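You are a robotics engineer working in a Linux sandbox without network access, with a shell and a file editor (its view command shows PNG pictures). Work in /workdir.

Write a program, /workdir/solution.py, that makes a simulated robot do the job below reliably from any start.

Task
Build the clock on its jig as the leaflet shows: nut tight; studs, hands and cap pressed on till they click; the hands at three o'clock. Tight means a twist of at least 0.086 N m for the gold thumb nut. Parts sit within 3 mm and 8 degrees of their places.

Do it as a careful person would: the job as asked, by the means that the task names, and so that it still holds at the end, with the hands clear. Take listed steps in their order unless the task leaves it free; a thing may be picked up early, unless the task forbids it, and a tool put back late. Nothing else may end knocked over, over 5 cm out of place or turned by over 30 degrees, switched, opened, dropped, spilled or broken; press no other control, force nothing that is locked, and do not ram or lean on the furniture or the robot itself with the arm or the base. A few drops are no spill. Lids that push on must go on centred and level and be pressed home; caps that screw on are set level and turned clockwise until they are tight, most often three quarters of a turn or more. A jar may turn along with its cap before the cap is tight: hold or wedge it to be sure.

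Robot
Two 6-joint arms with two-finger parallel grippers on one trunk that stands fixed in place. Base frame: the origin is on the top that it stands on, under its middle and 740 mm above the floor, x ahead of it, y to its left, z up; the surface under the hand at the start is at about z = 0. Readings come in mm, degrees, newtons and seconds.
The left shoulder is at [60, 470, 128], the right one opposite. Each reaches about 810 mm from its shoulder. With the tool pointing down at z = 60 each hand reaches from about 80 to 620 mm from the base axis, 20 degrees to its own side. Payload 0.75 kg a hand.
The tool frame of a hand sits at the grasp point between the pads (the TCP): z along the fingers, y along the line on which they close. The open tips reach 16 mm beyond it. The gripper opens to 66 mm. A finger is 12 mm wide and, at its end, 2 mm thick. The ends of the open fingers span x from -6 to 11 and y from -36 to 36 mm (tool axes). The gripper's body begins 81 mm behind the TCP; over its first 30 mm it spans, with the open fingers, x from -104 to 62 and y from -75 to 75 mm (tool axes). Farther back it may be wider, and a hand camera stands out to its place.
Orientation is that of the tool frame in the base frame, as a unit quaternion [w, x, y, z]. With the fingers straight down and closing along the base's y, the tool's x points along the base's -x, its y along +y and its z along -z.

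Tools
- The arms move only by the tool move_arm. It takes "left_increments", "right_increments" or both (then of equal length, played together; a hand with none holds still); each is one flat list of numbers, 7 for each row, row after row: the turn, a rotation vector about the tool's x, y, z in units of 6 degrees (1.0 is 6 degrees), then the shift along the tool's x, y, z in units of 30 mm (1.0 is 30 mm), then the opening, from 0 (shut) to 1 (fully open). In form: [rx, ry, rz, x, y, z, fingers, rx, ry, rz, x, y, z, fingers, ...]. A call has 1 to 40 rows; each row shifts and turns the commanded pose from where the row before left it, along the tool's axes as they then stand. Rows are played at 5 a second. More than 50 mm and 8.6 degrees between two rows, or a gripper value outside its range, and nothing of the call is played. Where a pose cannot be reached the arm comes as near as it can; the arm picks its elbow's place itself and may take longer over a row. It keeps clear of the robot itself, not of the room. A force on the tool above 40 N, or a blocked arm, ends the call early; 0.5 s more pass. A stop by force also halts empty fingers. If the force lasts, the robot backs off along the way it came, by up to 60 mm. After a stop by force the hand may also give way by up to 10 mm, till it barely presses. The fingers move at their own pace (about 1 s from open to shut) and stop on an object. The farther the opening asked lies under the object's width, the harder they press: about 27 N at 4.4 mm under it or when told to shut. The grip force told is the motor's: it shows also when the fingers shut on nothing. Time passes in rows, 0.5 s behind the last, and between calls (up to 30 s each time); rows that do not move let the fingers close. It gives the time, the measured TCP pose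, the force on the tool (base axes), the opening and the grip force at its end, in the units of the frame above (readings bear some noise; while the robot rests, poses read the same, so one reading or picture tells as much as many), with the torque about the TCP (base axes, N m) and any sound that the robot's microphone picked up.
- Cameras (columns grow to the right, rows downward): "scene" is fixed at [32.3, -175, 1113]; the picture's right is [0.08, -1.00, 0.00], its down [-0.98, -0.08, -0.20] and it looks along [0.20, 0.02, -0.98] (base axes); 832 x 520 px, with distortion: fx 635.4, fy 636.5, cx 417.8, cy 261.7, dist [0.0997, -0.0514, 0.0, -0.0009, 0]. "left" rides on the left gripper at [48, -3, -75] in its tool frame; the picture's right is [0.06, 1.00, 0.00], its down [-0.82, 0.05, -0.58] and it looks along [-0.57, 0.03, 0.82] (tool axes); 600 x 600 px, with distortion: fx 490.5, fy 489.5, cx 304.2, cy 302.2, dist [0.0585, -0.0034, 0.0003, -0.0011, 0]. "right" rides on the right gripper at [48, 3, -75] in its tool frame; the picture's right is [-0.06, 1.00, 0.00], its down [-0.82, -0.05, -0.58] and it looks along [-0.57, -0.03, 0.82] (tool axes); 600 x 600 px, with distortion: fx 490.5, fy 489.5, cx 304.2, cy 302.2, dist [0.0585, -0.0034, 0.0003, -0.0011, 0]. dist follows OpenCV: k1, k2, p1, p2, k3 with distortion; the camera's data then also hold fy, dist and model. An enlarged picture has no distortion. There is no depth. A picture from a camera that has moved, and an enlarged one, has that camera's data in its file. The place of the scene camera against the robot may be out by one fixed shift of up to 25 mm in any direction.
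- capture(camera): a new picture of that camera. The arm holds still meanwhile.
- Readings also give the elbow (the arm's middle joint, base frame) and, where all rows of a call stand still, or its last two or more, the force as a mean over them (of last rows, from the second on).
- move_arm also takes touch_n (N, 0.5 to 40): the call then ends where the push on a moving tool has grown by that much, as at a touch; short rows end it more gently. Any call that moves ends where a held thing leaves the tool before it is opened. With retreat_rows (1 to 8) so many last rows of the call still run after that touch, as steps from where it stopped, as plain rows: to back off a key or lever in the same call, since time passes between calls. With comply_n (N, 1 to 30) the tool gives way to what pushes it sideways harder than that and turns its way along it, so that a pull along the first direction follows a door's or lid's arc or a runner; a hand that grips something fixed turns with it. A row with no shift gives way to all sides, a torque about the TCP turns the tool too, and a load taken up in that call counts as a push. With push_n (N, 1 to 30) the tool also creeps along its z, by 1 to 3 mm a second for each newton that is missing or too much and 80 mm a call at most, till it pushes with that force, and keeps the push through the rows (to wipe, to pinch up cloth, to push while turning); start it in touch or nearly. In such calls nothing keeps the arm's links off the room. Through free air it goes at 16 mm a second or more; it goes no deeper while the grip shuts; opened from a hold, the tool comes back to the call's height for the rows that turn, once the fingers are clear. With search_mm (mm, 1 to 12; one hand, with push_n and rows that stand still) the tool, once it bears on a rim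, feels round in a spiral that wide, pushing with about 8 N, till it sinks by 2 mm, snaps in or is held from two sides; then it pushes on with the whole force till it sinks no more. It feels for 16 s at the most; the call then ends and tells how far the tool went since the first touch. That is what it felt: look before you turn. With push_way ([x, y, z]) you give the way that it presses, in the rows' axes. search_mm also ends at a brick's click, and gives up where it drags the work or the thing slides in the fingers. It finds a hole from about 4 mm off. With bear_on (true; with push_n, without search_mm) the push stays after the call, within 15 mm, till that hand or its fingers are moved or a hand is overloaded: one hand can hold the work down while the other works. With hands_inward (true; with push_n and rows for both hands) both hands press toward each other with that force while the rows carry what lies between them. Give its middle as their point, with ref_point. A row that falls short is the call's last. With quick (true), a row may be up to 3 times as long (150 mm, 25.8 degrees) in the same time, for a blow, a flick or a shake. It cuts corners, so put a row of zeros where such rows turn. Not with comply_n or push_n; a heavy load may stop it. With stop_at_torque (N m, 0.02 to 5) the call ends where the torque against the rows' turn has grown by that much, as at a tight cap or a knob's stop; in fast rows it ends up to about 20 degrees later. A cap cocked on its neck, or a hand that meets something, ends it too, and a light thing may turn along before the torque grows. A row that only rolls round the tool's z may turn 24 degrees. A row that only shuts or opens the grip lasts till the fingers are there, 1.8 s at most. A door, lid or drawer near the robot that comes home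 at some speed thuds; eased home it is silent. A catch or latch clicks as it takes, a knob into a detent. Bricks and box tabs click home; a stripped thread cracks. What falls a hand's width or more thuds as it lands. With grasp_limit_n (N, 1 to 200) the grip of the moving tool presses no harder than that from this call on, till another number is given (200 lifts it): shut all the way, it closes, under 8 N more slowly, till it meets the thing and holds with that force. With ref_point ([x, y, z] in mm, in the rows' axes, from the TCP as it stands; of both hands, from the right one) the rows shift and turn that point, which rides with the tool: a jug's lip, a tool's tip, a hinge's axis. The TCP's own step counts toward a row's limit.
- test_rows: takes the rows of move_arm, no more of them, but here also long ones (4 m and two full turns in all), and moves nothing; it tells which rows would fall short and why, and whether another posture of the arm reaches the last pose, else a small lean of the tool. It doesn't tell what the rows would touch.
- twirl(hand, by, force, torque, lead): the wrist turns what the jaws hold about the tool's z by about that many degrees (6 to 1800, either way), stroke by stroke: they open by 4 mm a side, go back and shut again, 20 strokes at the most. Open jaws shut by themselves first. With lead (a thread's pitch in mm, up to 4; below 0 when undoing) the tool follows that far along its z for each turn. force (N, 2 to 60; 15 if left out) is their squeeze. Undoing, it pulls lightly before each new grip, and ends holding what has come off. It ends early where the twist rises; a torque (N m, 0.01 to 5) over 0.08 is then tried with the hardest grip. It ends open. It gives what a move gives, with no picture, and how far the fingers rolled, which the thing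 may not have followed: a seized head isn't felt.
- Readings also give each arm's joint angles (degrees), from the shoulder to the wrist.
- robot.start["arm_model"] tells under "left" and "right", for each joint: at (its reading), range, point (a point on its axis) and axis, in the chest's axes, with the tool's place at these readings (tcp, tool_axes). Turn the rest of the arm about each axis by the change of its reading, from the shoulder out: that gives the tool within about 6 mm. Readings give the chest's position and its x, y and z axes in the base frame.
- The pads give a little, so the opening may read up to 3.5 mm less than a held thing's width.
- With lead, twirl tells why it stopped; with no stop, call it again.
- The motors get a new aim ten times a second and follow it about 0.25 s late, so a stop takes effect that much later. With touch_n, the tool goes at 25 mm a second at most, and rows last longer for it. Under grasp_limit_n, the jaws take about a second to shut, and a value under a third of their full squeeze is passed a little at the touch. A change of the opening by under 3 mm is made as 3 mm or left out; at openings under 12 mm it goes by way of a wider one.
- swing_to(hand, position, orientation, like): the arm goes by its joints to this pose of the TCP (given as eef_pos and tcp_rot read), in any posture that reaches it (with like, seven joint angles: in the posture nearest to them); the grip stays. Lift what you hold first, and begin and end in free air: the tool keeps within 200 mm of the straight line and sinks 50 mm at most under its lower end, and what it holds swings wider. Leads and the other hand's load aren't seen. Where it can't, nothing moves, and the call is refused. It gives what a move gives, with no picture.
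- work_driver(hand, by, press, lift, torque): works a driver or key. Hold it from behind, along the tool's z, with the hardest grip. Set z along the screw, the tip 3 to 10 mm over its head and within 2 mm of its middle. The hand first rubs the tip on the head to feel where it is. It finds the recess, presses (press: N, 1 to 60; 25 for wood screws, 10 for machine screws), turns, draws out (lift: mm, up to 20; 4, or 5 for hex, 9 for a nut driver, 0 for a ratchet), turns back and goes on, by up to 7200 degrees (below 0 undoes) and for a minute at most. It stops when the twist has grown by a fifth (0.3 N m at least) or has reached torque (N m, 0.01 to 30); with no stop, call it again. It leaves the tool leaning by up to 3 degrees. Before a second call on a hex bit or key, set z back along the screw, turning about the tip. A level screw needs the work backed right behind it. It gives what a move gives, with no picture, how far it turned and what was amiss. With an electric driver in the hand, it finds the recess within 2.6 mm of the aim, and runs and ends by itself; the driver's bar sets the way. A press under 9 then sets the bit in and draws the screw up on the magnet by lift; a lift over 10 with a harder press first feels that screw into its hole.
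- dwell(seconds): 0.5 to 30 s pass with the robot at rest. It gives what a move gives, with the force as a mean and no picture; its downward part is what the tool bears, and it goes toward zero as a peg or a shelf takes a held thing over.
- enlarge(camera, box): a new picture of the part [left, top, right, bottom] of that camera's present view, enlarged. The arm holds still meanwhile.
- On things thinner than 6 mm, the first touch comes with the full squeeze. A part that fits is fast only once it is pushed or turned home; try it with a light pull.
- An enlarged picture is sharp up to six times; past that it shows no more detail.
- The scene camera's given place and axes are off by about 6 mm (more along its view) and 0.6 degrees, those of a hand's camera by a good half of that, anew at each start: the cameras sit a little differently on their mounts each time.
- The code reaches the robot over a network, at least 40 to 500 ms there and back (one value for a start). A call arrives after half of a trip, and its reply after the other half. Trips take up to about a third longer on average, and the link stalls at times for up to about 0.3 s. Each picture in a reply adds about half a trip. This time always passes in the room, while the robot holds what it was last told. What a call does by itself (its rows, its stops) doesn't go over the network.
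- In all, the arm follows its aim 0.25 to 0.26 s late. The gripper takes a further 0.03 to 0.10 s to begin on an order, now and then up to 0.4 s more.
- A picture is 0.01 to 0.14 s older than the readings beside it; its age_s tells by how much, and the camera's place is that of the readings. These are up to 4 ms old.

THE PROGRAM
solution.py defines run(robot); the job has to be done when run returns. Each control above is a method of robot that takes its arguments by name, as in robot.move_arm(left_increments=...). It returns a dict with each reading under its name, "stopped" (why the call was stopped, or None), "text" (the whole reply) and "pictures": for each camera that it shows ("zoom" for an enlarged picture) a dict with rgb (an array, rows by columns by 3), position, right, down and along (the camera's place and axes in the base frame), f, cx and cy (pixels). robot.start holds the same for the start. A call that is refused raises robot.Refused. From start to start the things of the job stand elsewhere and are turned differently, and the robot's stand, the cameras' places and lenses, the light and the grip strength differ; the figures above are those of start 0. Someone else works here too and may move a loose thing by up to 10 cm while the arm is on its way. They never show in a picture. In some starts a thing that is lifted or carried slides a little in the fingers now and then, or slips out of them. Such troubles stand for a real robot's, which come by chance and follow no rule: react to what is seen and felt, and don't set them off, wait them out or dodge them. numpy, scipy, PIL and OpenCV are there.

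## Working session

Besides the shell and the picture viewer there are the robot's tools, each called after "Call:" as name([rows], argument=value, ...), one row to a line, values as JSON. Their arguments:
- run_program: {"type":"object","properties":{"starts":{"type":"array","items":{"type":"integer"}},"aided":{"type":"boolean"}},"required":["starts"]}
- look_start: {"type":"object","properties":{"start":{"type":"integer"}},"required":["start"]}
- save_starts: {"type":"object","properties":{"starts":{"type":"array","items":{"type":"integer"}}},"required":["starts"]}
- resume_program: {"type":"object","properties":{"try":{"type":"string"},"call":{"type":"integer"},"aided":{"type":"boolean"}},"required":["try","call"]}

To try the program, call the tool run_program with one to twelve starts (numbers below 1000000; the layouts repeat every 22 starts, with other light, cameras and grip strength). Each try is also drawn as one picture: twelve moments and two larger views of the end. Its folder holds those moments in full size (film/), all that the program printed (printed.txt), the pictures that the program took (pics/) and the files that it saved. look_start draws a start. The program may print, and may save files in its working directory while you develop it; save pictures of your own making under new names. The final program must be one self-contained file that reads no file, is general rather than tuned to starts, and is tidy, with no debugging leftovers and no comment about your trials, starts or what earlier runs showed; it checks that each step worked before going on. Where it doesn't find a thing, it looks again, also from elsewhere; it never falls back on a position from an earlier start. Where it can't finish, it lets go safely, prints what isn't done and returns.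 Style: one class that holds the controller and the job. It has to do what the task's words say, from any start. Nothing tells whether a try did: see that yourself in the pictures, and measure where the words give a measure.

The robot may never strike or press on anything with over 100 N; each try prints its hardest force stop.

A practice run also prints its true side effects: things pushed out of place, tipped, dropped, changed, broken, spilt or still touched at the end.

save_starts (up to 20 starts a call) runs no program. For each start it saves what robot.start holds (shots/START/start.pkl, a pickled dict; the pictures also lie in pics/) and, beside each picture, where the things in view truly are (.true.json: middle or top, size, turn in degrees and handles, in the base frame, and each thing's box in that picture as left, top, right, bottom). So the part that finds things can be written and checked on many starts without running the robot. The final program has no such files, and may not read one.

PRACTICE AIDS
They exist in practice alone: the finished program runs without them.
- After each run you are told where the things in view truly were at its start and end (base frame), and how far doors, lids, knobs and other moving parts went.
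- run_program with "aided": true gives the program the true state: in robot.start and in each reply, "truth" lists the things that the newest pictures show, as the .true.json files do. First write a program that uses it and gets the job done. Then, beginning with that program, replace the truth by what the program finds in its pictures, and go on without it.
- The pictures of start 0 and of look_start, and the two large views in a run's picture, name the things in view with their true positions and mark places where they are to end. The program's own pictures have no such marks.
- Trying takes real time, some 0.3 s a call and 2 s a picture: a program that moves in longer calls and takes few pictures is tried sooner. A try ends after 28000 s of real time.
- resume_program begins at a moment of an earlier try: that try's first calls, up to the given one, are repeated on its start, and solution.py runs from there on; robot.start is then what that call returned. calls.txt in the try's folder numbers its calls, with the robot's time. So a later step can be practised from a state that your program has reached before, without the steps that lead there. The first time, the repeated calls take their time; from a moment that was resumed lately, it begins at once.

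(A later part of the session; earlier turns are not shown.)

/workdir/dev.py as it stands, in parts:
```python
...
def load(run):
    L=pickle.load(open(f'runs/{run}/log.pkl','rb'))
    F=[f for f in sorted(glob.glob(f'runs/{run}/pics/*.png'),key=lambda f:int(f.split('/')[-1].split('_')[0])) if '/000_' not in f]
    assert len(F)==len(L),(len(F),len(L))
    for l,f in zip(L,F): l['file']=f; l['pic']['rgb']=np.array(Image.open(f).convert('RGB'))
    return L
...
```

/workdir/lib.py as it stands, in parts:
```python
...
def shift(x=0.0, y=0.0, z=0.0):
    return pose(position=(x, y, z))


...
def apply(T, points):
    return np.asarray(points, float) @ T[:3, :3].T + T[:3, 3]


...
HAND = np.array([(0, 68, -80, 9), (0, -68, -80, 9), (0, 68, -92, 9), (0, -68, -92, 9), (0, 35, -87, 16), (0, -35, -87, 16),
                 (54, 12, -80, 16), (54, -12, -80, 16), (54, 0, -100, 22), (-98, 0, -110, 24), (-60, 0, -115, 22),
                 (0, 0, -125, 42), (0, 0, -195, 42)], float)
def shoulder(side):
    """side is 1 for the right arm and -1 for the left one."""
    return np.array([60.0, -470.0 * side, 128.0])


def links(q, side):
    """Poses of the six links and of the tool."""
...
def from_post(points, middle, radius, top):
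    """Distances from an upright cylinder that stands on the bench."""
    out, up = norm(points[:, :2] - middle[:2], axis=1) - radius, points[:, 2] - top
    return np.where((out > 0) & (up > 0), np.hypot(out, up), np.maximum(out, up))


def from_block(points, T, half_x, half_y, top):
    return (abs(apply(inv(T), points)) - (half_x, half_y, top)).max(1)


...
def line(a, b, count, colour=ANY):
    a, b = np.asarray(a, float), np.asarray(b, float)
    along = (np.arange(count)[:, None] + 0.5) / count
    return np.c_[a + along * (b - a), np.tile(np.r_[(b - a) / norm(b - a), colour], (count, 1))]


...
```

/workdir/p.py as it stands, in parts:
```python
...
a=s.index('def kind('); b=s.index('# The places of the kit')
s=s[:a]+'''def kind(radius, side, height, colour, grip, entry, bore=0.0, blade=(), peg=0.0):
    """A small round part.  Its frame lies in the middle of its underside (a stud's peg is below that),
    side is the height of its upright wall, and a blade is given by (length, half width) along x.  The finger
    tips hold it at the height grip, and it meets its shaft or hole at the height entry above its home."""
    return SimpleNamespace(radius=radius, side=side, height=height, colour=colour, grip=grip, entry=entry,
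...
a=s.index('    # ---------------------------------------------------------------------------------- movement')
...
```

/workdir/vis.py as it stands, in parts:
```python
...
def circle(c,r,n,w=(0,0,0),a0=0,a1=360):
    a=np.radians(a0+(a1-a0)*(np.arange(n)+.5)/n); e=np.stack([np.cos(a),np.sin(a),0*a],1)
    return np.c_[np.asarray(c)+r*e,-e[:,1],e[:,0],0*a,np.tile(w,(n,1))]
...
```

```bash
cd /workdir && sed -n 1,330p src/e_job.py
```

```text
    # ------------------------------------------------------------------------------------ survey

    def mat_and_parts(self):
        return joined([mat_shape] + [placed(part.pose, part_shape(part.name, 12)) for part in self.parts if part.on == "mat"])

    def search(self, view, name, shape, height, yaws):
        """Finds a thing anywhere on the bench, then looks at it more closely."""
        fit = scan(view, shape, height, (80, -580), (680, 280), yaws, 2, 10)[0]
        if fit.match < 0.45:
            return False
        self.believe(name, pose(fit.pose[:3, :3], (*fit.pose[:2, 3], height)), 30, 30, 0, 0, 0, 4)
        return self.observe(view, name, shape, 0.4)

    def survey(self):
        for name, place, yaw in POCKETS + [("pearl stud", place, 0) for place in STUD_POCKETS]:
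            self.parts.append(SimpleNamespace(name=name, on="mat", pose=pose(rz(yaw), place)))
        view = self.scene
        for name, shape, height, yaws, radius in (("dial", dial_shape, STAND_Z, range(0, 360, 5), 100),
                                                  ("jig", jig_shape, 0, range(-12, 13, 2), 125),
                                                  ("mat", self.mat_and_parts(), 0, range(-30, 31, 3), 170)):
            if not self.search(view, name, shape, height, yaws):
                raise Unfinished("the %s was not found" % name)
            close = self.overlook(self.where(name)[:3, 3], radius)
            self.observe(close, name, shape)
            view.camera = view.mount(self.errors)
        self.sort_studs(close)
        self.stand = self.where("dial")[:3, 3]
        self.find_movement(view)
        for arm in (self.right, self.left):
            self.swing(arm, tool_at((300, -380 * arm.side, 190), 20 * arm.side))
            self.calibrate(arm)

    def sort_studs(self, view):
        """The four yellowest studs are the gold ones."""
        studs = [part for part in self.parts if part.name == "pearl stud"]
        tops = np.array([apply(inv(view.camera) @ self.where("mat") @ stud.pose, (0, 0, 10)) for stud in studs])
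        red, _, blue = sample(cv2.blur(view.image, (9, 9)), pixels(view, tops)[None])[0].T
        for index in np.argsort(blue / (red + 1))[:4]:
            studs[index].name = "gold stud"

    def find_movement(self, view):
        if not self.search(view, "movement", movement_shape, 0, range(0, 90, 6)):
            raise Unfinished("the movement was not found")
        close = self.overlook(self.where("movement")[:3, 3], 70)
        self.doubt("movement", 1, 1, 5, 0, 0, 1)
        self.observe(close, "movement", movement_shape)
        found = self.where("movement")

        def hanger(turned):
            T = inv(close.camera) @ found @ pose(rz(turned))
            on, *beside = (sample(close.image, pixels(close, apply(T, [[(x, y, 1) for x in range(40, 49) for y in ys]])))[0].mean(0)
                           for ys in ((-7, 7), (14, 16), (-14, -16)))
            return min(abs(np.log(on / off)).mean() + 3 * np.log(on / off) @ (-1, 0, 1) for off in beside)

        self.anchors["movement"] = self.anchors["movement"] @ pose(rz(max((0, 90, 180, 270), key=hanger)))

    def learn_arm(self, arm, name, shape, views):
        """Looks at a known thing from several sides, which shows the errors of the arm."""
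        for yaw, lean, distance in views:
            self.travel(arm, backed(tool_at((*self.where(name)[:2, 3], 40), yaw, lean), distance), opening=OPEN)
            self.observe(self.look(arm), name, shape)

    def park(self, arm):
        self.travel(arm, tool_at((300, -380 * arm.side, 170), 20 * arm.side))

    # ---------------------------------------------------------------------------------- handling

    def grasp(self, arm, place, width, shape, hulls, turns):
        """Shuts the fingers on a thing of that width which lies at a place."""
        held = self.fingers(arm, 0)
        if not width - 4.5 < held < width + 1.5:
            raise Mishap("the fingers missed it")
        arm.load = SimpleNamespace(pose=inv(self.tool(arm)) @ place, width=held, shape=shape, hulls=hulls, turns=turns)

    def release(self, arm, opening):
        """Takes the strain out of the arm, then opens the fingers."""
        arm.load = None
        self.play(arm, [self.angles(arm)], learn=0)
        self.fingers(arm, opening)

    def carried(self, arm):
        return self.tool(arm) @ arm.load.pose

    def bring(self, arm, place, pace, **options):
        """Moves the held thing to a place."""
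        return self.move(arm, place @ inv(arm.load.pose), pace, **options)

    # ---------------------------------------------------------------------------------- movement

    def movement_grip(self, yaw, lean):
        return tool_at(apply(self.where("movement"), (0, 0, 28)), yaw, lean) @ shift(z=3)

    def nest(self, height=0):
        return raised(self.where("jig"), NEST_Z + height)

    def seat_movement(self):
        def merit(option):
            arm, yaw, lean = option
            arm.busy = "movement"
            take = self.movement_grip(yaw, lean)
            return self.ease(arm, take, self.nest() @ inv(self.where("movement")) @ take) + lean / 10

        arm, yaw, lean = max(itertools.product((self.right, self.left), range(-180, 180, 10), (0, -20, -35, -45, -55)), key=merit)
        say('plan', arm.name, yaw, lean, merit((arm, yaw, lean)))
        self.travel(arm, backed(self.movement_grip(yaw, lean), 80), opening=OPEN)
        self.doubt("movement", 2, 2, 2, 0, 0, 2)
        for distance, pace, opening in ((25, 15, OPEN), (6, 6, 30), (0, 3, 30)):
            if not self.observe(self.look(arm), "movement", movement_shape):
                raise Mishap("it is not where it was")
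            self.move(arm, backed(self.movement_grip(yaw, lean), distance), pace, opening=opening)
        self.grasp(arm, self.where("movement"), 8, movement_shape, MOVEMENT_HULLS, True)
        self.move(arm, raised(self.tool(arm), 20))
        self.look(arm)
        self.travel(arm, self.nest(30) @ inv(arm.load.pose), 110)
        for height, pace in ((14, 5), (7, 3), (0, 3)):
            self.observe(self.look(arm), "jig", jig_shape)
            self.bring(arm, self.nest(height), pace, learn=0.5 * (height > 10))
        self.release(arm, 30)
        self.move(arm, backed(self.tool(arm), 70), opening=OPEN)
        self.believe("movement", self.nest(), 1, 1, 2, 2, 2, 2)
        view = self.look(arm)
        self.observe(view, "jig", jig_shape)
        self.observe(view, "movement", nested_shape)
        say('NEST', gap(self.where("movement"), self.nest()))
        self.believe("movement", self.nest(), 0.6, 0.6, 0, 0, 0, 1)
        if arm is self.left:
            self.park(arm)
        self.left.busy = self.right.busy = None

    # -------------------------------------------------------------------------------------- dial

    @staticmethod
    def tipped(side, angle, pivot):
        """The dial with its rim raised at one side, about a line that lies beyond its middle."""
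        return pose(rz(side)) @ shift(-pivot) @ pose(ry(-angle)) @ shift(pivot) @ pose(rz(-side))

    @staticmethod
    def rim_grip(side, roll):
        return tool_at(rz(side) @ (DIAL_R - 24, 0, DIAL_H / 2), side + 180, -90, roll)

    def plan_dial(self):
        def merit(option):
            arm, side, roll = option
            arm.busy = "dial"
            take = raised(self.where("dial") @ self.tipped(side, 16, 25) @ self.rim_grip(side, roll), -4)
            put = raised(self.where("jig"), 62) @ self.tipped(side, 8, 0) @ self.rim_grip(side, roll)
            tools = take, take @ shift(z=-45), put, put @ shift(z=-45)
            return (self.ease(arm, *(raised(T, 14) for T in tools), raised(take, 50), raised(put, 40))
                    + 4 * (15 <= side % 60 <= 45))

        best = max(itertools.product((self.right, self.left), range(0, 360, 5), (90, -90)), key=merit)
        say('plan', best[0].name, best[1:], merit(best))
        return best

    def see_dial(self, arm):
        """Finds how the held dial lies in the fingers."""
        self.believe("dial", self.carried(arm), 3, 3, 3, 3, 3, 3)
        if self.observe(self.overlook(self.where("dial")[:3, 3], 110), "dial", dial_shape):
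            say('  dial in hand', gap(inv(self.tool(arm)) @ self.where("dial"), arm.load.pose))
            arm.load.pose = inv(self.tool(arm)) @ self.where("dial")

    def lay_dial(self):
        arm, side, roll = self.plan_dial()
        if arm is self.left:
            self.park(self.right)

        def grip(out, up):
            dial = self.where("dial") @ shift(*rz(side) @ (out, 0, up)) @ self.tipped(side, 16, 25)
            return dial @ self.rim_grip(side, roll)

        def over(height, angle):
            return pose(self.where("jig")[:3, :3], (*self.where("movement")[:2, 3], height)) @ self.tipped(side, angle, 0)

        self.travel(arm, grip(40, 45), opening=OPEN)
        for out, up in ((35, 12), (28, -4)):
            if not self.observe(self.look(arm), "dial", dial_shape):
                raise Mishap("it is not where it was")
            self.move(arm, grip(out, up), 7)
        self.move(arm, grip(0, -4), 6)
        self.move(arm, grip(0, 0), 1, opening=0, learn=0)
        self.grasp(arm, self.tool(arm) @ inv(self.rim_grip(side, roll)), DIAL_H, dial_shape, [], True)
        self.move(arm, raised(self.tool(arm), 55), 8)
        self.see_dial(arm)
        self.bring(arm, pose(self.carried(arm)[:3, :3], (*self.carried(arm)[:2, 3], 112)) @ self.tipped(side, -10, 0), 10)
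        self.bring(arm, over(108, 5), 20)
        for height, angle in ((97, 5), (91, 5), (82, 5), (74, 5), (67, 6), (63, 6.3), (60, 6.7)):
            self.bring(arm, over(height, angle), 3, learn=0.5 * (height > 80))
            self.see_dial(arm)
        self.release(arm, 12)
        for opening in (22, 38, OPEN):
            self.fingers(arm, opening)
        self.move(arm, shift(*rz(side) @ (45, 0, 0)) @ self.tool(arm), 7)
        self.believe("dial", raised(self.where("jig"), DIAL_Z), 2, 2, 3, 3, 3, 3)
        self.observe(self.overlook(self.where("dial")[:3, 3], 110), "dial", dial_shape)
        self.observe(self.look(arm), "dial", dial_shape)
        say('DIAL', gap(self.where("dial"), raised(self.where("jig"), DIAL_Z)))
        self.left.busy = self.right.busy = None
        if arm is self.left:
            self.park(arm)

    # ------------------------------------------------------------------------------- small parts

    def clock_shape(self):
        """What the parts on the dial leave to be seen of it."""
        discs = [(apply(part.pose, (0, 0, z)), KINDS[part.name].radius + 1.5) for part in self.parts if part.on == "dial"
                 for z in (0.1, KINDS[part.name].height)]

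        def shape(eye):
            outline = DIAL_FACE
            for centre, radius in discs:
                outline = not_behind(outline, eye, centre, radius)
            return outline

        return shape

    def place_of(self, part):
        return self.where(part.on) @ part.pose

    def see_work(self, arm, base):
        view = self.look(arm)
        if base == "dial":
            self.observe(view, "dial", self.clock_shape())
        else:
            self.observe(view, "jig", jig_shape)
            self.observe(view, "movement", nested_shape)
        return view

    def plan_part(self, part, base, home):
        """The arm, the lean, and the yaws of the hand at the part and at its home."""
        kind, here, there = KINDS[part.name], self.place_of(part), self.where(base) @ home
        arm, options = self.right, []
        yaws = range(-180, 180, 15)
        inward = heading(self.where(base)[:3, 3] - there[:3, 3]) if kind.peg else 50

        def merit(place, yaw, lean, liked):
            T = tool_at(apply(place, (0, 0, kind.grip)), yaw, lean)
            return self.ease(arm, T, raised(T, 105 - tips_of(T)[2])) - abs(wrap(yaw - liked)) / 40

        for lean in (0,) if part.name == "nut" else (0, 10, 20, 30):
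            if kind.blade:
                pairs = [(yaw_of(here) + angle, yaw_of(there) + angle) for angle in (-45, -30, -15, 0, 15, 30, 45, 135, 150, 165, 180, 195, 210, 225)]
            else:
                pairs = [(max(yaws, key=lambda yaw: merit(here, yaw, lean, 20)),
                          max(yaws, key=lambda yaw: merit(there, yaw, lean, 50) - max(abs(wrap(yaw - inward)) - 80, 0) / 10))]
            options += [(min(merit(here, a, lean, 20), merit(there, b, lean, b)) - lean / 2, lean, a, b) for a, b in pairs]
            if max(options)[0] > 15:
                break
        say('plan', part.name, np.round(max(options), 1))
        return arm, *max(options)[1:]

    def take(self, arm, part, yaw, lean):
        kind, shape = KINDS[part.name], part_shape(part.name)

        def grip(distance):
            return backed(tool_at(apply(self.place_of(part), (0, 0, kind.grip)), yaw, lean), distance)

        self.travel(arm, grip(32), opening=OPEN)
        for distance, pace in ((14, 6), (5, 3)):
            view = self.look(arm)
            self.observe(view, "mat", self.mat_and_parts())
            fit = fit_pose(view, shape, self.place_of(part), spread(1, 1, 0, 0, 0, 3 * bool(kind.blade)))
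            say('  part m%.2f' % fit.match, fit.step.round(1))
            if fit.match < 0.5:
                raise Mishap("it is not where it was")
            part.pose = inv(self.where(part.on)) @ fit.pose
            self.move(arm, grip(distance), pace, opening=2 * kind.radius + 14)
        for _ in range(3):
            self.move(arm, grip(0), 3)
            if norm((tips_of(self.tool(arm)) - tips_of(grip(0))) * (1, 1, 1.3)) < 1.3:
                break
        self.grasp(arm, self.place_of(part), 2 * kind.radius, shape, part_hulls(part.name), bool(kind.blade))
        say('  grip', arm.load.pose[:3, 3])
        arm.load.pose[1, 3] = 0
        part.on = None
        self.move(arm, raised(self.tool(arm), 22), 6, learn=0)
        self.look(arm)

    def lower(self, arm, base, aim, until, step):
        """Lowers the held part along its shaft or into its hole, to a height above its home.  Where it
        catches, it is slid round in a widening spiral with a light push."""
        def height():
            return self.carried(arm)[2, 3] - aim(0)[2, 3]

        caught = 0
        while height() > until:
            before = height()
            aside = rz(137 * caught) @ (0.45 * np.sqrt(max(caught - 1, 0)), 0, 0)
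            self.bring(arm, shift(*aside) @ aim(before - (2.5 if caught else step)), 3, learn=0)
            say('      off', (self.carried(arm) - aim(0))[:3, 3].round(1), caught)
            if before - height() > 1:
                caught = 0
            elif caught > 16:
                raise Mishap("it doesn't go on")
            else:
                caught += 1
                if caught % 3 == 1:
                    self.see_work(arm, base)

    def press(self, arm, depths):
        """Presses down from where the hand rests, harder each time, till there is a click."""
        rest = self.tool(arm)
        for depth in depths:
            if "snap" in self.sounds or self.reply[arm.name + "_contact_force"][2] > 31:
                break
            self.move(arm, raised(rest, -depth), 3, learn=0)

    def put(self, arm, part, base, home, yaw, lean, until):
        kind = KINDS[part.name]
        turned = rz(yaw_of(self.where(base) @ home) if kind.blade else yaw_of(tool_at((0, 0, 0), yaw, lean) @ arm.load.pose))

        def aim(height):
            return pose(turned, apply(self.where(base) @ home, (0, 0, height)))

        self.travel(arm, aim(kind.entry + 16) @ inv(arm.load.pose))
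        self.see_work(arm, base)
        self.bring(arm, aim(kind.entry + 7), 3)
        self.see_work(arm, base)
        for height in (4, 1.5):
            self.bring(arm, aim(kind.entry + height), 3)
        self.sounds.clear()
        self.lower(arm, base, aim, until, 4.5 if kind.bore > 4 else 3)

    def leave(self, arm, part, base, home):
        self.release(arm, 2 * KINDS[part.name].radius + 12)
        part.on, part.pose = base, home
        self.move(arm, raised(self.tool(arm), 18), 6, learn=0)
        fit = fit_pose(self.see_work(arm, base), part_shape(part.name), self.place_of(part),
                       spread(0.2, 0.2, 1, 0, 0, 3 * bool(KINDS[part.name].blade)))
        say('LEFT', part.name, self.sounds, 'm%.2f' % fit.match, fit.step.round(1))
```

```bash
cd /workdir && sed -n 330,430p src/e_job.py; cat src/z_dev.py; cat mk.py ed.py o.sh q.py; cat t6.py x7.py; cat fits.py
```

```text
    def press_home(self, arm, part, yaw):
        """Presses on the top of a part with the finger tips."""
        kind = KINDS[part.name]
        top = tool_at(apply(self.place_of(part), (0, 0, kind.height + 1)), yaw)
        self.move(arm, raised(top, 16), 6)
        self.fingers(arm, 8 if kind.bore else 0)
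        for height in (8, 3, 0):
            self.move(arm, raised(top, height), 3, learn=0.5 * (height > 0))
        self.press(arm, (3, 5, 7, 8.5, 10))
        self.move(arm, raised(top, 14), 4, learn=0)

    def tighten(self, arm, home):
        """Turns the nut clockwise, stroke by stroke, till its twist holds the wrist back."""
        def grip(yaw):
            return tool_at(apply(self.where("dial") @ home, (0, 0, max(7 - 0.75 * turned / 360, 3))), yaw)

        def roll(yaws):
            path = [self.angles(arm)]
            for angle in yaws:
                path.append(self.angles_for(arm, grip(angle), path[-1]))
            self.play(arm, path[1:], learn=0)
            return (path[-1] - self.angles(arm))[5]

        middle = arm.side * self.angles(arm)[0]
        yaw, turned, twist, proof = middle - arm.side * self.angles(arm)[5], 0, 0, 0
        while proof < 0.28:
            if turned > 3300:
                raise Unfinished("the nut doesn't get tight")
            step = min(10 if twist > 0.07 else 40, yaw - middle + 165)
            behind = roll(np.linspace(yaw, yaw - step, 6)[1:])
            yaw, turned = yaw - step, turned + step
            felt = -self.reading(arm)[:3, 2] @ self.reply[arm.name + "_moment"]
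            twist = (WRIST_STIFFNESS * behind + felt) / 2
            proof = max(proof + twist - TIGHT, 0)
            say('      nut %.0f lag %.3f felt %.3f proof %.2f' % (turned, WRIST_STIFFNESS * behind, felt, proof))
            if yaw < middle - 160 and proof < 0.28:
                self.release(arm, 40)
                roll(np.linspace(yaw, middle + 165, 41)[1:])
                yaw = middle + 165
                self.see_work(arm, "dial")
                self.settle(arm, grip(yaw), 1.2, 2)
                self.fingers(arm, 0)

    def fit_part(self, name, base, home):
        part = max((part for part in self.parts if part.name == name and part.on == "mat"), key=lambda part: part.pose[0, 3])
        arm, lean, take_yaw, put_yaw = self.plan_part(part, base, home)
        self.take(arm, part, take_yaw, lean)
        if name == "nut":
            self.put(arm, part, base, raised(home, 4.7), put_yaw, lean, 1.2)
            self.press(arm, (1.5,))
            part.on, part.pose = base, home
            self.tighten(arm, home)
        elif "washer" in name:
            self.put(arm, part, base, home, put_yaw, lean, 7)
        else:
            self.put(arm, part, base, home, put_yaw, lean, 2.2)
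            self.press(arm, (4, 6, 7.5))
        self.leave(arm, part, base, home)
        if name != "nut" and "washer" not in name and self.sounds[-1:] != ["snap"]:
            self.sounds.clear()
            self.press_home(arm, part, put_yaw)
            say('PRESSED', self.sounds)

    def build(self):
        self.survey()
        self.learn_arm(self.left, "dial", dial_shape, [(-60, 0, 90), (-130, -35, 90), (0, -35, 90)])
        self.park(self.left)
        self.learn_arm(self.right, "dial", dial_shape, [(60, 0, 90), (0, -35, 90)])
        self.learn_arm(self.right, "jig", jig_shape, [(-40, -35, 120), (45, 0, 120)])
        self.park(self.right)
        mark(self, 'surveyed')
        for _ in range(3):
            try:
                self.seat_movement()
                break
            except Mishap as trouble:
                say('MISHAP', trouble)
                for arm in (self.right, self.left):
                    self.park(arm)
                self.find_movement(self.overlook())
        mark(self, 'movement')
        self.fit_part("rubber washer", "movement", shift(z=CASE_H))
        mark(self, 'rubber')
        self.lay_dial()
        mark(self, 'dial')
        self.fit_part("steel washer", "dial", shift(z=DIAL_H))
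        self.fit_part("nut", "dial", shift(z=DIAL_H + 1.6))
        mark(self, 'nut')
        for hour in (0, 3, 6, 9, 1, 2, 4, 5, 7, 8, 10, 11):
            self.fit_part("pearl stud" if hour % 3 else "gold stud", "dial", pose(position=hole_place(hour)))
        mark(self, 'studs')
        self.fit_part("hour hand", "dial", pose(rz(-90), (0, 0, DIAL_H + 13)))
        self.fit_part("minute hand", "dial", shift(z=DIAL_H + 21.5))
        self.fit_part("cap", "dial", shift(z=DIAL_H + 30.5))
        self.park(self.right)


def run(robot):
    ClockBuilder(robot).build()


# ======================================================================= development hooks
import sys, pickle, time, base64, zlib, traceback, inspect
np.set_printoptions(suppress=True, linewidth=220, precision=2)
DEV = SimpleNamespace(calls=0, log=[], fits=[], out=None, job=None)
def say(*a):
    print(DEV.calls, *a, file=DEV.out); DEV.out.flush()
def show(T):
    return '%s y%.1f t%.1f' % (T[:3, 3].round(1), yaw_of(T), tilt_of(T))
class Spy:
    def __init__(s, robot):
        s._r = robot; s.start = robot.start; s.Refused = robot.Refused; s.keep('start', {}, robot.start)
    def keep(s, name, k, r):
        DEV.log.append((name, k, {a: ({c: {d: e for d, e in p.items() if d != 'rgb'} for c, p in b.items()} if a == 'pictures' else b) for a, b in r.items()}))
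    def __getattr__(s, name):
        def call(**k):
            r = getattr(s._r, name)(**k); DEV.calls += 1; s.keep(name, k, r)
            extra = [l for l in r['text'].split('\n') if not l.startswith(('time_s', 'left_', 'right_', 'chest', 'right joints', 'left joints', 'hardest', 'stops so far'))]
            if name not in ('capture', 'enlarge') and (extra or r['stopped']): say('   !!', name, r['stopped'], extra)
            return r
        return call
_align = align
def align(view, shape, locate, prior):
    fit = _align(view, shape, locate, prior); DEV.fit = fit
    DEV.fits.append((getattr(view, 'call', DEV.calls), fit.at.astype(np.float16), fit.on_edge)); return fit
_new_view = new_view
def new_view(p):
    v = _new_view(p); v.call = DEV.calls; return v
def _wrap(name, after):
    f = getattr(ClockBuilder, name)
    def g(self, *a, **k):
        r = f(self, *a, **k); after(self, r, *a, **k); return r
    setattr(ClockBuilder, name, g)
def _obs(self, r, view, name, *a, **k):
    DEV.log[view.call][2].setdefault('seen', {})[name] = inv(view.camera) @ self.where(name)
    f = DEV.fit; say('see', view.source, name, r, 'm%.2f n%d s%.1f' % (f.match, len(f.at), f.surprise), f.step.round(1), show(self.where(name)))
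def _play(self, r, arm, path, *a, **k):
    who = [f.function for f in inspect.stack(0)[2:6] if f.function not in ('g', 'move')][:2]
    e = gap(self.reading(arm), links(path[-1], arm.side)[-1]); T = self.tool(arm)
    say('%.0fs' % self.reply['time_s'], '/'.join(who), arm.name[0], 'n%d' % len(path), 'tips', tips_of(T).round(1), 'err', e[:3].round(1), '%.1f' % norm(e[3:]), 'F', np.round(self.reply[arm.name + '_contact_force']).astype(int), 'w', self.width(arm),
        *(('q', self.angles(arm).round().astype(int), 'dq', path[-1] - self.angles(arm), 'lag', arm.lag[:, :3].ravel()) if VERBOSE else ()))
    DEV.log[-1][2]['dev'] = dict(side=arm.side, command=arm.command.copy(), q=self.angles(arm), aim=path[-1], free=k.get('free', True))
_wrap('observe', _obs); _wrap('play', _play)
_wrap('calibrate', lambda self, r, arm: say('lens', arm.name, gap(arm.lens, np.eye(4)), 'm%.2f' % DEV.fit.match, DEV.fit.step))
_wrap('fingers', lambda self, r, arm, o, **k: say('fingers', o, '->', r, self.reply[arm.name + '_gripper_force']))
def mark(self, tag):
    d = {k: v for k, v in self.__dict__.items() if k not in ('robot', 'reply', 'scene')}
    d['scene_pic'] = DEV.scene_pic
    pickle.dump(d, open('state_%s.pkl' % tag, 'wb')); say('MARK', tag, 'cpu %.0f' % time.process_time())
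    pickle.dump((DEV.log, DEV.fits), open('log.pkl', 'wb'))
def restore(robot, blob):
    self = ClockBuilder.__new__(ClockBuilder); self.__dict__.update(pickle.loads(zlib.decompress(base64.b64decode(blob))))
    self.robot, self.reply = robot, robot.start; DEV.scene_pic = self.__dict__.pop('scene_pic')
    self.scene = self.scene_view({**DEV.scene_pic, 'rgb': np.zeros((520, 832, 3), np.uint8)})
    return self
def run(robot):
    DEV.out = open('out.txt', 'w'); robot = Spy(robot)
    try:
        if STATE: self = restore(robot, STATE)
        else:
            DEV.scene_pic = DEV.log[0][2]['pictures']['scene']; self = ClockBuilder(robot)
        DEV.job = self
        main(self); mark(self, 'end')
    except Exception as e:
        say(traceback.format_exc()); print(repr(e)[:200], [f.name for f in traceback.extract_tb(e.__traceback__) if f.name != 'g'][3:])
        if DEV.job: mark(DEV.job, 'fail')
    finally:
        pickle.dump((DEV.log, DEV.fits), open('log.pkl', 'wb'))
def main(self): self.build()
STATE = None; VERBOSE = False
import sys,glob,base64,zlib
# mk.py [final] [exp=file] [state=run/tag]
o=dict(a.split('=') if '=' in a else (a,1) for a in sys.argv[1:])
s=''.join(open(f).read() for f in sorted(glob.glob('src/[a-y]_*.py')))
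open('lib.py','w').write(s)
if 'final' not in o:
    s+=open('src/z_dev.py').read()
    if 'exp' in o: s+=open(o['exp']).read()
    if 'state' in o:
        r,t=o['state'].split('/'); s+='\nSTATE = %r\n'%base64.b64encode(zlib.compress(open(glob.glob(f'runs/{r}*/state_{t}.pkl')[0],'rb').read())).decode()
compile(s,'s','exec'); open('solution.py','w').write(s)
def sub(f,a,b,n=1):
    f=[x for x in __import__('glob').glob('src/%s_*.py'%f)][0]; s=open(f).read(); assert s.count(a)>=1,('missing',a); assert n!=1 or s.count(a)==1,('many',a); open(f,'w').write(s.replace(a,b))
def fn(f,name,new):
    """replace a function or method (up to the next def/section at the same indent)"""
    import re
    f=[x for x in __import__('glob').glob('src/%s_*.py'%f)][0]; s=open(f).read()
    m=re.search(r'^( *)def %s\('%name,s,re.M); assert m,name
    e=re.compile(r'^ {0,%d}\S'%len(m.group(1)),re.M).search(s,s.index('\n',m.start())); end=e.start() if e else len(s)
    tail=s[m.start():end]; tail=tail[len(tail.rstrip()):]
    open(f,'w').write(s[:m.start()]+(new.strip('\n').rstrip()+tail if new.strip() else '')+s[end:])
#!/bin/bash
# o.sh run [from] [to]
awk -v a=${2:-0} -v b=${3:-99999} '($1+0>=a && $1+0<=b) || $1 !~ /^[0-9]+$/' runs/$1*/out.txt | sed 's/  */ /g; s/\[ /[/g; s/ \]/]/g' | cut -c1-220
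import pickle,glob,sys
log,_=pickle.load(open(glob.glob('runs/%s*/log.pkl'%sys.argv[1])[0] if not glob.glob('runs/%s/log.pkl'%sys.argv[1]) else 'runs/%s/log.pkl'%sys.argv[1],'rb'))
for c in sys.argv[2:]:
    n,k,r=log[int(c)]; a='left' if any('left' in str(x) for x in list(k)+[k.get('hand')]) else 'right'
    print(c,n,r.get(a+'_joint angles'),r.get(a+'_eef_pos'),r.get(a+'_elbow'),[l[:150] for l in r['text'].split('\n') if not l.startswith(('time_s','left_','right_','chest','right joints','left joints'))])
import pickle
from lib import *
np.set_printoptions(suppress=True,precision=0,linewidth=220)
B,OK=pickle.load(open('bound.pkl','rb')); Q=np.array(B["the arm would meet the robot's body"]); OK=np.array(OK+list(Q))
def seg(P,a,b):
    t=np.clip((P-a)@(b-a)/((b-a)@(b-a)),0,1); return norm(P-a-np.outer(t,b-a),axis=1)
H=np.vstack([HAND,[(0,35,10,6),(0,-35,10,6)]])
def feats(q):
    c=links(q,1); at=apply(c[6],H[:,:3]); r=H[:,3]; s=shoulder(1)
    return np.array([from_post(at,s,0,150)-r, from_post(at,s,95,20)-r, seg(at,s,apply(c[1],(0,0,300)))-r, seg(at,c[2][:3,3],apply(c[2],(260,0,0)))-r, from_post(at,np.zeros(2),22,2000)-r, 0*r+(180-q[2])*5])
F=np.array([feats(q) for q in OK]); thr=F.min(0); print(thr)
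G=np.array([feats(q) for q in Q]); M=(G-thr).reshape(len(Q),-1)
print(np.percentile(M.min(1),[50,75,90,97,100]))
m=G.min(2); print(m.min(0))
for i in np.argsort(Q[:,2])[::9]: print(Q[i],m[i],G[i].argmin(1))
def main(self):
    R = self.right; rng = np.random.default_rng(0); out = []
    self.swing(R, tool_at((400, -300, 190), 20))
    T0 = R.command
    while len(out) < 500:
        bearing = rng.uniform(-25, 100); fam = len(out) % 3
        if fam < 2: yaw, lean, roll, z = rng.uniform(-180, 180), rng.uniform(-30, 40) * (1 if fam else 1.5), 0, rng.choice([14, 14, 40, 105]) + rng.uniform(-8, 8)
        else: yaw, lean, roll, z = bearing + rng.uniform(-120, 120), rng.uniform(-88, -70), rng.choice([-90, 90]), rng.uniform(60, 150)
        Ts = [tool_at((*(shoulder(1) + rz(bearing) @ (r, 0, 0))[:2], z), yaw, lean, roll) for r in (np.arange(330, 57, -7) if fam < 2 else np.arange(480, 207, -7))]
        qs = [posture(Ts[0], 1)]
        for T in Ts[1:]: qs.append(posture(T, 1, qs[-1]))
        if (qs[0] < JOINT_RANGE[:, 0] + 3).any() or (qs[0] > JOINT_RANGE[:, 1] - 3).any(): continue
        rows = []; last = T0
        for T in Ts:
            s = gap(T, last); A = last[:3, :3].T; rows.append(np.r_[A @ s[3:] / 6, A @ s[:3] / 30, 1]); last = T
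        r = self.robot._r.test_rows(right_increments=np.ravel(rows).tolist())
        out.append((np.array(qs), r['text']))
    pickle.dump(out, open('probe.pkl', 'wb'))
# fits.py run cols width call[:x0,y0,x1,y1] ... : pictures of these calls with fitted outlines (prefix r: raw)
import sys; from dev import *
run=glob.glob(f'runs/{sys.argv[1]}')[0] if glob.glob(f'runs/{sys.argv[1]}') else glob.glob(f'runs/{sys.argv[1]}*')[0]
log,fits=pickle.load(open(run+'/log.pkl','rb')); ims=[]; W=int(sys.argv[3])
F=sorted([f for f in glob.glob(run+'/pics/*.png')],key=lambda f:int(f.split('/')[-1].split('_')[0]))
idx=[i for i,l in enumerate(log) if i and l[2].get('pictures')]; files=dict(zip(idx[::-1],F[::-1]))
for a in sys.argv[4:]:
    raw=a[0]=='r'; a=a.lstrip('r'); c=int(a.split(':')[0]); im=bright(np.array(Image.open(files[c]).convert('RGB')),.75)
    b=[int(x) for x in a.split(':')[1].split(',')] if ':' in a else [0,0,im.shape[1],im.shape[0]]
    k=W/(b[2]-b[0]); im=cv2.resize(im[b[1]:b[3],b[0]:b[2]],None,fx=k,fy=k,interpolation=cv2.INTER_CUBIC if k>1 else cv2.INTER_AREA)
    for cc,at,ok in fits:
        if cc==c and not raw:
            for p,g in zip(at.astype(float),ok): cv2.circle(im,tuple(np.round(((p-b[:2]+.5)*k-.5)*8).astype(int)),8,(0,255,0) if g else (255,0,0),-1,cv2.LINE_AA,3)
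    ims.append(im)
sheet(ims,int(sys.argv[2]),W,labels=sys.argv[4:])
```

View /workdir/start0/pics/000_scene.png

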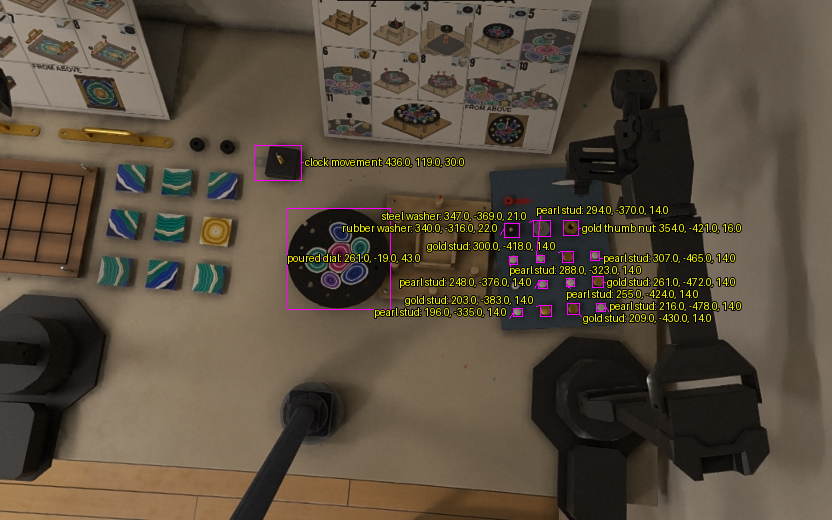

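```bash
cd /workdir && cat > t7.py <<'E'
import pickle
from lib import *
np.set_printoptions(suppress=True,precision=0,linewidth=220)
B,OK=pickle.load(open('bound.pkl','rb')); print({k:len(v) for k,v in B.items()})
Q=np.array(B["the arm would meet the robot's body"]); OK=np.array(OK); print(len(OK))
s=shoulder(1)
def rzs(p): return np.r_[norm((p-s)[:2]),p[2]]
for q in Q[np.argsort(Q[:,2])][::7]:
    c=links(q,1); T=c[6]
    print(q,'tcp',rzs(T[:3,3]),'mid',rzs(apply(T,(0,0,-100))),'wrist',rzs(apply(T,(0,0,-200))),'cam',rzs(apply(T,(54,0,-90))),'brk',rzs(apply(T,(-98,0,-110))))
E
python3 t7.py
```

```text
{"the arm would meet the robot's body": 315, 'joint 4 at its end (1 is at the shoulder)': 1}
10383
[ 64.  15. 131.  -8.  92.  -5.] tcp [136.  49.] mid [218. 101.] wrist [302. 153.] cam [183. 142.] brk [276.  22.]
[ 78.   0. 138.   8.  82.   8.] tcp [133.  53.] mid [196. 128.] wrist [260. 203.] cam [151. 157.] brk [274.  71.]
[ 27.   8. 142. -34.  80. -19.] tcp [167.  45.] mid [197. 101.] wrist [251. 156.] cam [179. 140.] brk [237.  25.]
[  28.    0.  143.    7.   71. -173.] tcp [132.  24.] mid [186. 106.] wrist [242. 188.] cam [224.  67.] brk [116. 170.]
[ -32.  -11.  143.   11.   72. -161.] tcp [150.  53.] mid [185. 144.] wrist [223. 234.] cam [225. 112.] brk [120. 195.]
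[ 18. -31. 145. -10.  92. 160.] tcp [ 94. 118.] mid [130. 207.] wrist [171. 296.] cam [170. 174.] brk [ 71. 260.]
[ 90. -31. 145. -12.  90. 155.] tcp [100. 117.] mid [132. 207.] wrist [170. 296.] cam [169. 173.] brk [ 82. 259.]
[ 23.  -6. 145.  19.  59.  31.] tcp [175.  21.] mid [197. 112.] wrist [224. 204.] cam [170. 125.] brk [265.  82.]
[ 14. -17. 146.  -1.  71.  -2.] tcp [136.  57.] mid [169. 151.] wrist [202. 246.] cam [115. 160.] brk [265. 128.]
[ 86.  -8. 147. -17.  64. -27.] tcp [155.  30.] mid [183. 119.] wrist [216. 209.] cam [151. 134.] brk [256.  85.]
[ 57. -46. 147. -10.  86. -55.] tcp [103. 127.] mid [110. 225.] wrist [121. 323.] cam [100. 227.] brk [176. 214.]
[ 28. -29. 147. -22.  91. 145.] tcp [110. 115.] mid [131. 197.] wrist [170. 278.] cam [155. 157.] brk [109. 262.]
[ -27.  -25.  148.    7.   62. -130.] tcp [167.  64.] mid [173. 163.] wrist [181. 262.] cam [207. 146.] brk [145. 185.]
[100. -45. 148.  -9.  84. 128.] tcp [103. 118.] mid [111. 216.] wrist [121. 314.] cam [143. 196.] brk [106. 244.]
[ 13. -11. 149. -26.  58. -45.] tcp [180.  33.] mid [187. 124.] wrist [203. 214.] cam [179. 138.] brk [231.  91.]
[114.  -6. 149. -36.  57. -41.] tcp [192.  25.] mid [193. 109.] wrist [208. 194.] cam [192. 130.] brk [224.  66.]
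[112. -36. 149. -27.  89. -47.] tcp [121. 122.] mid [122. 204.] wrist [148. 286.] cam [120. 227.] brk [167. 157.]
[ 34. -22. 150. -15.  53.  98.] tcp [186.  49.] mid [182. 147.] wrist [181. 245.] cam [183. 126.] brk [215. 176.]
[  9. -58. 150.  -0.  89.  -5.] tcp [ 75. 128.] mid [ 76. 228.] wrist [ 78. 328.] cam [ 23. 219.] brk [174. 236.]
[ 94. -18. 150.  -3.  50. 126.] tcp [180.  33.] mid [183. 132.] wrist [185. 232.] cam [216. 120.] brk [154. 148.]
[ 31. -51. 150.  -3.  80. -98.] tcp [102. 115.] mid [101. 215.] wrist [100. 315.] cam [124. 208.] brk [127. 220.]
[  1. -19. 151.  -4.  55. -24.] tcp [160.  34.] mid [172. 133.] wrist [183. 232.] cam [126. 130.] brk [262. 130.]
[ 24. -17. 151.  18.  52.  64.] tcp [179.  32.] mid [180. 129.] wrist [185. 226.] cam [183. 133.] brk [214. 114.]
[ 78. -15. 151.   5.  56.  18.] tcp [148.  22.] mid [167. 120.] wrist [187. 217.] cam [119. 122.] brk [260. 108.]
[ 35. -62. 152.   9.  85. -62.] tcp [ 86. 126.] mid [ 73. 225.] wrist [ 62. 323.] cam [ 55. 205.] brk [153. 253.]
[ 26.   6. 152. -57.  66. -22.] tcp [208.  28.] mid [188.  85.] wrist [203. 141.] cam [194. 124.] brk [196.   9.]
[104. -35. 153. -31.  88. 133.] tcp [126. 115.] mid [119. 192.] wrist [143. 270.] cam [129. 150.] brk [129. 262.]
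[  37.  -22.  153.   -9.   44. -121.] tcp [185.  32.] mid [176. 131.] wrist [168. 230.] cam [216. 128.] brk [136. 128.]
[ 58. -34. 154.   2.  58. -41.] tcp [151.  61.] mid [146. 161.] wrist [142. 261.] cam [110. 148.] brk [231. 176.]
[-27. -27. 154.  21.  49. -82.] tcp [184.  50.] mid [168. 146.] wrist [156. 242.] cam [150. 121.] brk [227. 183.]
[ 59. -25. 154.  -2.  56. 167.] tcp [139.  37.] mid [149. 136.] wrist [158. 236.] cam [200. 121.] brk [ 61. 156.]
[ 63. -21. 155.  20.  48.  75.] tcp [171.  28.] mid [167. 125.] wrist [165. 222.] cam [182. 128.] brk [182. 110.]
[-18. -24. 155.  12.  44. 113.] tcp [178.  30.] mid [167. 129.] wrist [158. 227.] cam [204. 128.] brk [135. 122.]
[ 78. -23. 156.  19.  42. 103.] tcp [184.  30.] mid [169. 127.] wrist [157. 224.] cam [205. 130.] brk [141. 113.]
[ 39. -16. 156.  46.  58.  48.] tcp [188.  47.] mid [166. 125.] wrist [166. 203.] cam [182. 151.] brk [171.  72.]
[  36.  -17.  157.   43.   48. -120.] tcp [196.  32.] mid [173. 118.] wrist [164. 204.] cam [165.  82.] brk [213. 176.]
[ 23. -18. 157. -42.  42. -71.] tcp [203.  26.] mid [177. 115.] wrist [160. 204.] cam [207. 131.] brk [156.  79.]
[100. -19. 158. -40.  44. 111.] tcp [189.  26.] mid [167. 116.] wrist [154. 205.] cam [154.  83.] brk [214. 169.]
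[ 62. -36. 159.  22.  46. -66.] tcp [175.  55.] mid [147. 149.] wrist [122. 243.] cam [115. 121.] brk [221. 193.]
[111. -68. 160. -33.  81.  80.] tcp [129. 120.] mid [ 78. 203.] wrist [ 44. 286.] cam [ 50. 164.] brk [148. 266.]
[ 41. -31. 161. -16.  39.  47.] tcp [175.  34.] mid [150. 130.] wrist [127. 226.] cam [111. 105.] brk [234. 167.]
[  6. -34. 161.  -7.  41.  26.] tcp [162.  33.] mid [141. 131.] wrist [120. 228.] cam [ 94. 109.] brk [231. 162.]
[ 64. -27. 165.  50.  29. -89.] tcp [200.  26.] mid [155. 112.] wrist [116. 198.] cam [123.  76.] brk [226. 171.]
[ 64.   8. 169.  54. -76. -93.] tcp [280.  74.] mid [190.  96.] wrist [115. 118.] cam [180.  94.] brk [247.  98.]
[  16.  -32.  172.   52.  -44. -121.] tcp [265. 128.] mid [172. 156.] wrist [ 84. 183.] cam [175. 153.] brk [213. 158.]
```

```bash
cd /workdir && cat > t7.py <<'E'
import pickle
from lib import *
from PIL import Image
np.set_printoptions(suppress=True,precision=0,linewidth=220)
B,OK=pickle.load(open('bound.pkl','rb'))
Q=np.array(B["the arm would meet the robot's body"]); OK=np.array(OK)
s=shoulder(1)
sets={'tips':[(x,y,16) for x in(-5,5) for y in (-35,35)],'fmid':[(x,y,-30) for x in(-20,12) for y in (-52,52)],'rail':[(0,y,-85) for y in (-75,0,75)],'cam':[(62,0,-81)],'brk':[(-104,0,-100)]}
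im=np.full((600,1800,3),255,np.uint8)
for k,(n,P) in enumerate(sets.items()):
  for S,col in((OK,(0,160,0)),(Q,(255,0,0))):
    for q in S:
        p=apply(links(q,1)[6],P); r=norm((p-s)[:,:2],axis=1); i=r.argmin()
        if r[i]<180: cv2.circle(im,(int(k*360+r[i]*2),int(590-p[i,2]*2)),2 if S is Q else 1,col,-1)
  cv2.putText(im,n,(k*360+10,20),0,.6,(0,0,0))
  for r in (0,50,100,150): cv2.line(im,(k*360+2*r,0),(k*360+2*r,600),(150,150,150))
for z in range(0,300,50): cv2.line(im,(0,590-2*z),(1800,590-2*z),(150,150,150))
Image.fromarray(im).save('v/a.png')
E
python3 t7.py
```

```text
(no output)
```

View /workdir/v/a.png

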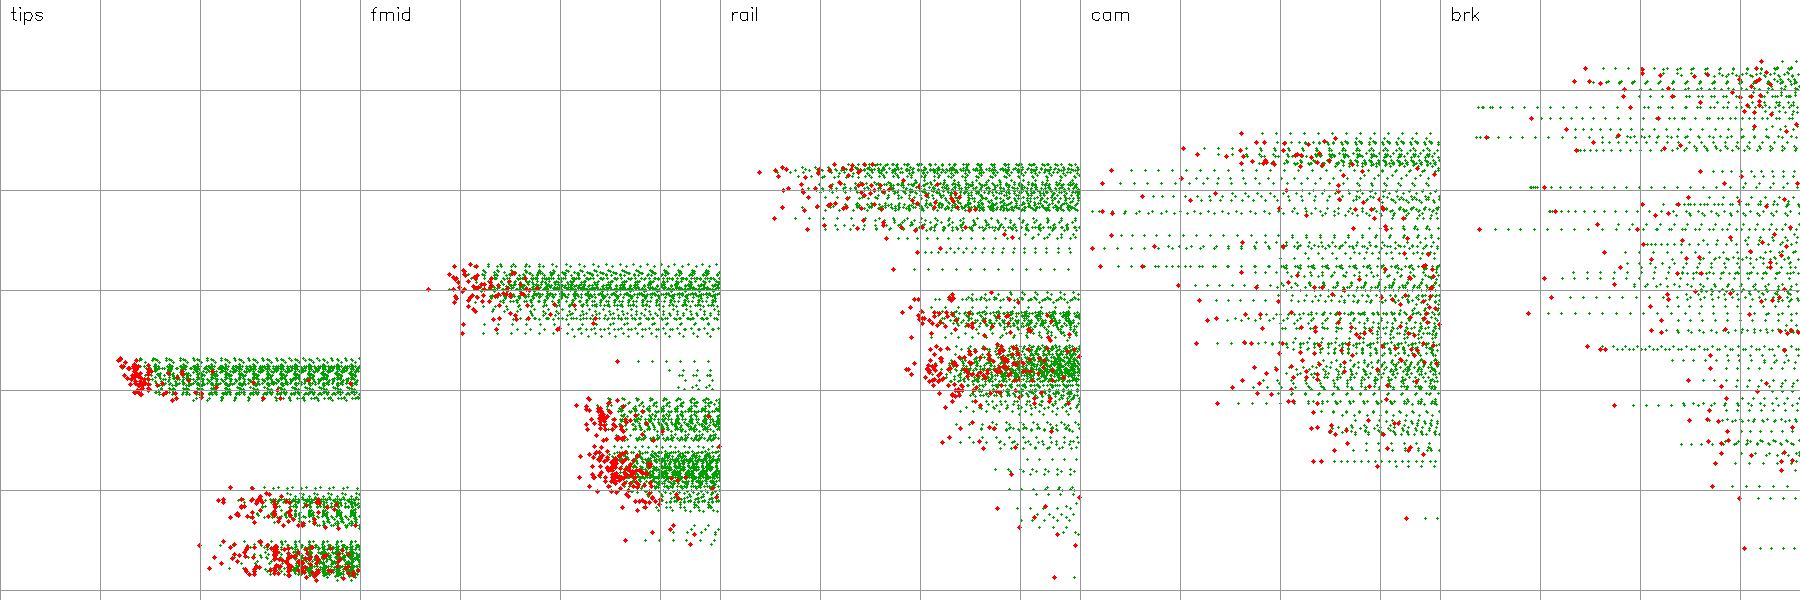

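```bash
cd /workdir && cat > t7.py <<'E'
import pickle
from lib import *
np.set_printoptions(suppress=True,precision=0,linewidth=220)
B,OK=pickle.load(open('bound.pkl','rb'))
Q=np.array(B["the arm would meet the robot's body"]); s=shoulder(1)
H=np.vstack([HAND,[(0,sg*(34+.28*b),16-b,4+.17*b) for sg in (1,-1) for b in (0,20,40,60)]])
A=np.array([apply(links(q,1)[6],H[:,:3]) for q in Q]); U=[apply(links(q,1)[1],(0,0,300)) for q in Q]
def seg(P,a,b):
    t=np.clip((P-a)@(b-a)/((b-a)@(b-a)),0,1); return norm(P-a-np.outer(t,b-a),axis=1)
up=np.array([(seg(a,s,u)-H[:,3]).min() for a,u in zip(A,U)])
res=[]
for kind in 'cb':
  for R in range(85,130,5):
    for h in range(50,100,5):
      P=A.reshape(-1,3)
      d=from_post(P,s,R,h) if kind=='c' else from_block(P,shift(s[0],s[1]),R,R,h)
      d=(d.reshape(len(Q),-1)-H[:,3]).min(1)
      for r2 in (45,50,55,60,65):
        e=np.minimum(d,(from_post(P,s,r2,150).reshape(len(Q),-1)-H[:,3]).min(1))
        e=np.minimum(e,up-40)
        res.append((np.mean(abs(e-np.median(e))),kind,R,h,r2,np.percentile(e,[0,5,50,95,100]),e))
res.sort(key=lambda r:r[0])
for r in res[:8]: print(r[:-1])
e=res[0][-1]
for i in np.argsort(-e)[:10]: print(Q[i],e[i],up[i])
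for i in np.argsort(e)[:6]: print(Q[i],e[i],up[i])
E
python3 t7.py
```

```text
(np.float64(6.277293100853738), 'c', 125, 90, 65, array([-33., -19.,  -5.,   6.,  10.]))
(np.float64(6.352130818699009), 'c', 125, 85, 65, array([-30., -19.,  -4.,   8.,  10.]))
(np.float64(6.357005090390035), 'c', 125, 95, 65, array([-38., -20.,  -7.,   5.,  10.]))
(np.float64(6.46254105029324), 'c', 125, 90, 60, array([-33., -19.,  -5.,   8.,  13.]))
(np.float64(6.4709493826937825), 'c', 120, 95, 60, array([-35., -17.,  -3.,   9.,  15.]))
(np.float64(6.479396197637555), 'c', 120, 95, 55, array([-35., -16.,  -2.,   9.,  15.]))
(np.float64(6.49049986691787), 'c', 115, 90, 50, array([-28., -12.,   3.,  14.,  20.]))
(np.float64(6.497873179545342), 'c', 125, 80, 65, array([-30., -19.,  -4.,   8.,  13.]))
[  40.  -19.  152.    1.   48. -145.] 10.181720971491858 89.3670640972628
[100. -25. 154.  -0.  56.  -2.] 8.911514920702842 74.79740811690118
[  43.  -16.  149.    6.   55. -151.] 8.41855996475549 96.2551175994368
[  9. -58. 150.  -0.  89.  -5.] 8.086896653078423 63.946780568811334
[  6. -17. 149.  -5.  60. -19.] 8.07947413613873 101.26920554351341
[  37.  -22.  153.   -9.   44. -121.] 8.07464249261976 111.88216837763599
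[ 82. -32. 144.   6.  91.  15.] 7.849481621671188 76.73707638656249
[ 94. -22. 152.  -0.  50. 142.] 7.7831044490514945 89.79678595899499
[ 88. -23. 153.   4.  48. -44.] 7.623742829031858 112.04848901153832
[-22. -17. 152.  -2.  45.  54.] 7.595393086442076 129.0892572978065
[ 44.  17. 167. -21. -84.  89.] -33.45214333618721 87.379417366414
[ -65.   27.  155. -111.  -87.   88.] -30.153899424931282 110.84615500355324
[ 45.  21. 160. 105. -87. -89.] -29.845350284028356 101.26615719140875
[ 35.  15. 169. -28. -90.  88.] -28.662494533982127 80.39408047633914
[ 64. -27. 165.  50.  29. -89.] -27.376791252476707 92.43390987837932
[-28. -51. 162.   3.  53. -11.] -26.674039077991665 40.30764911844955
```

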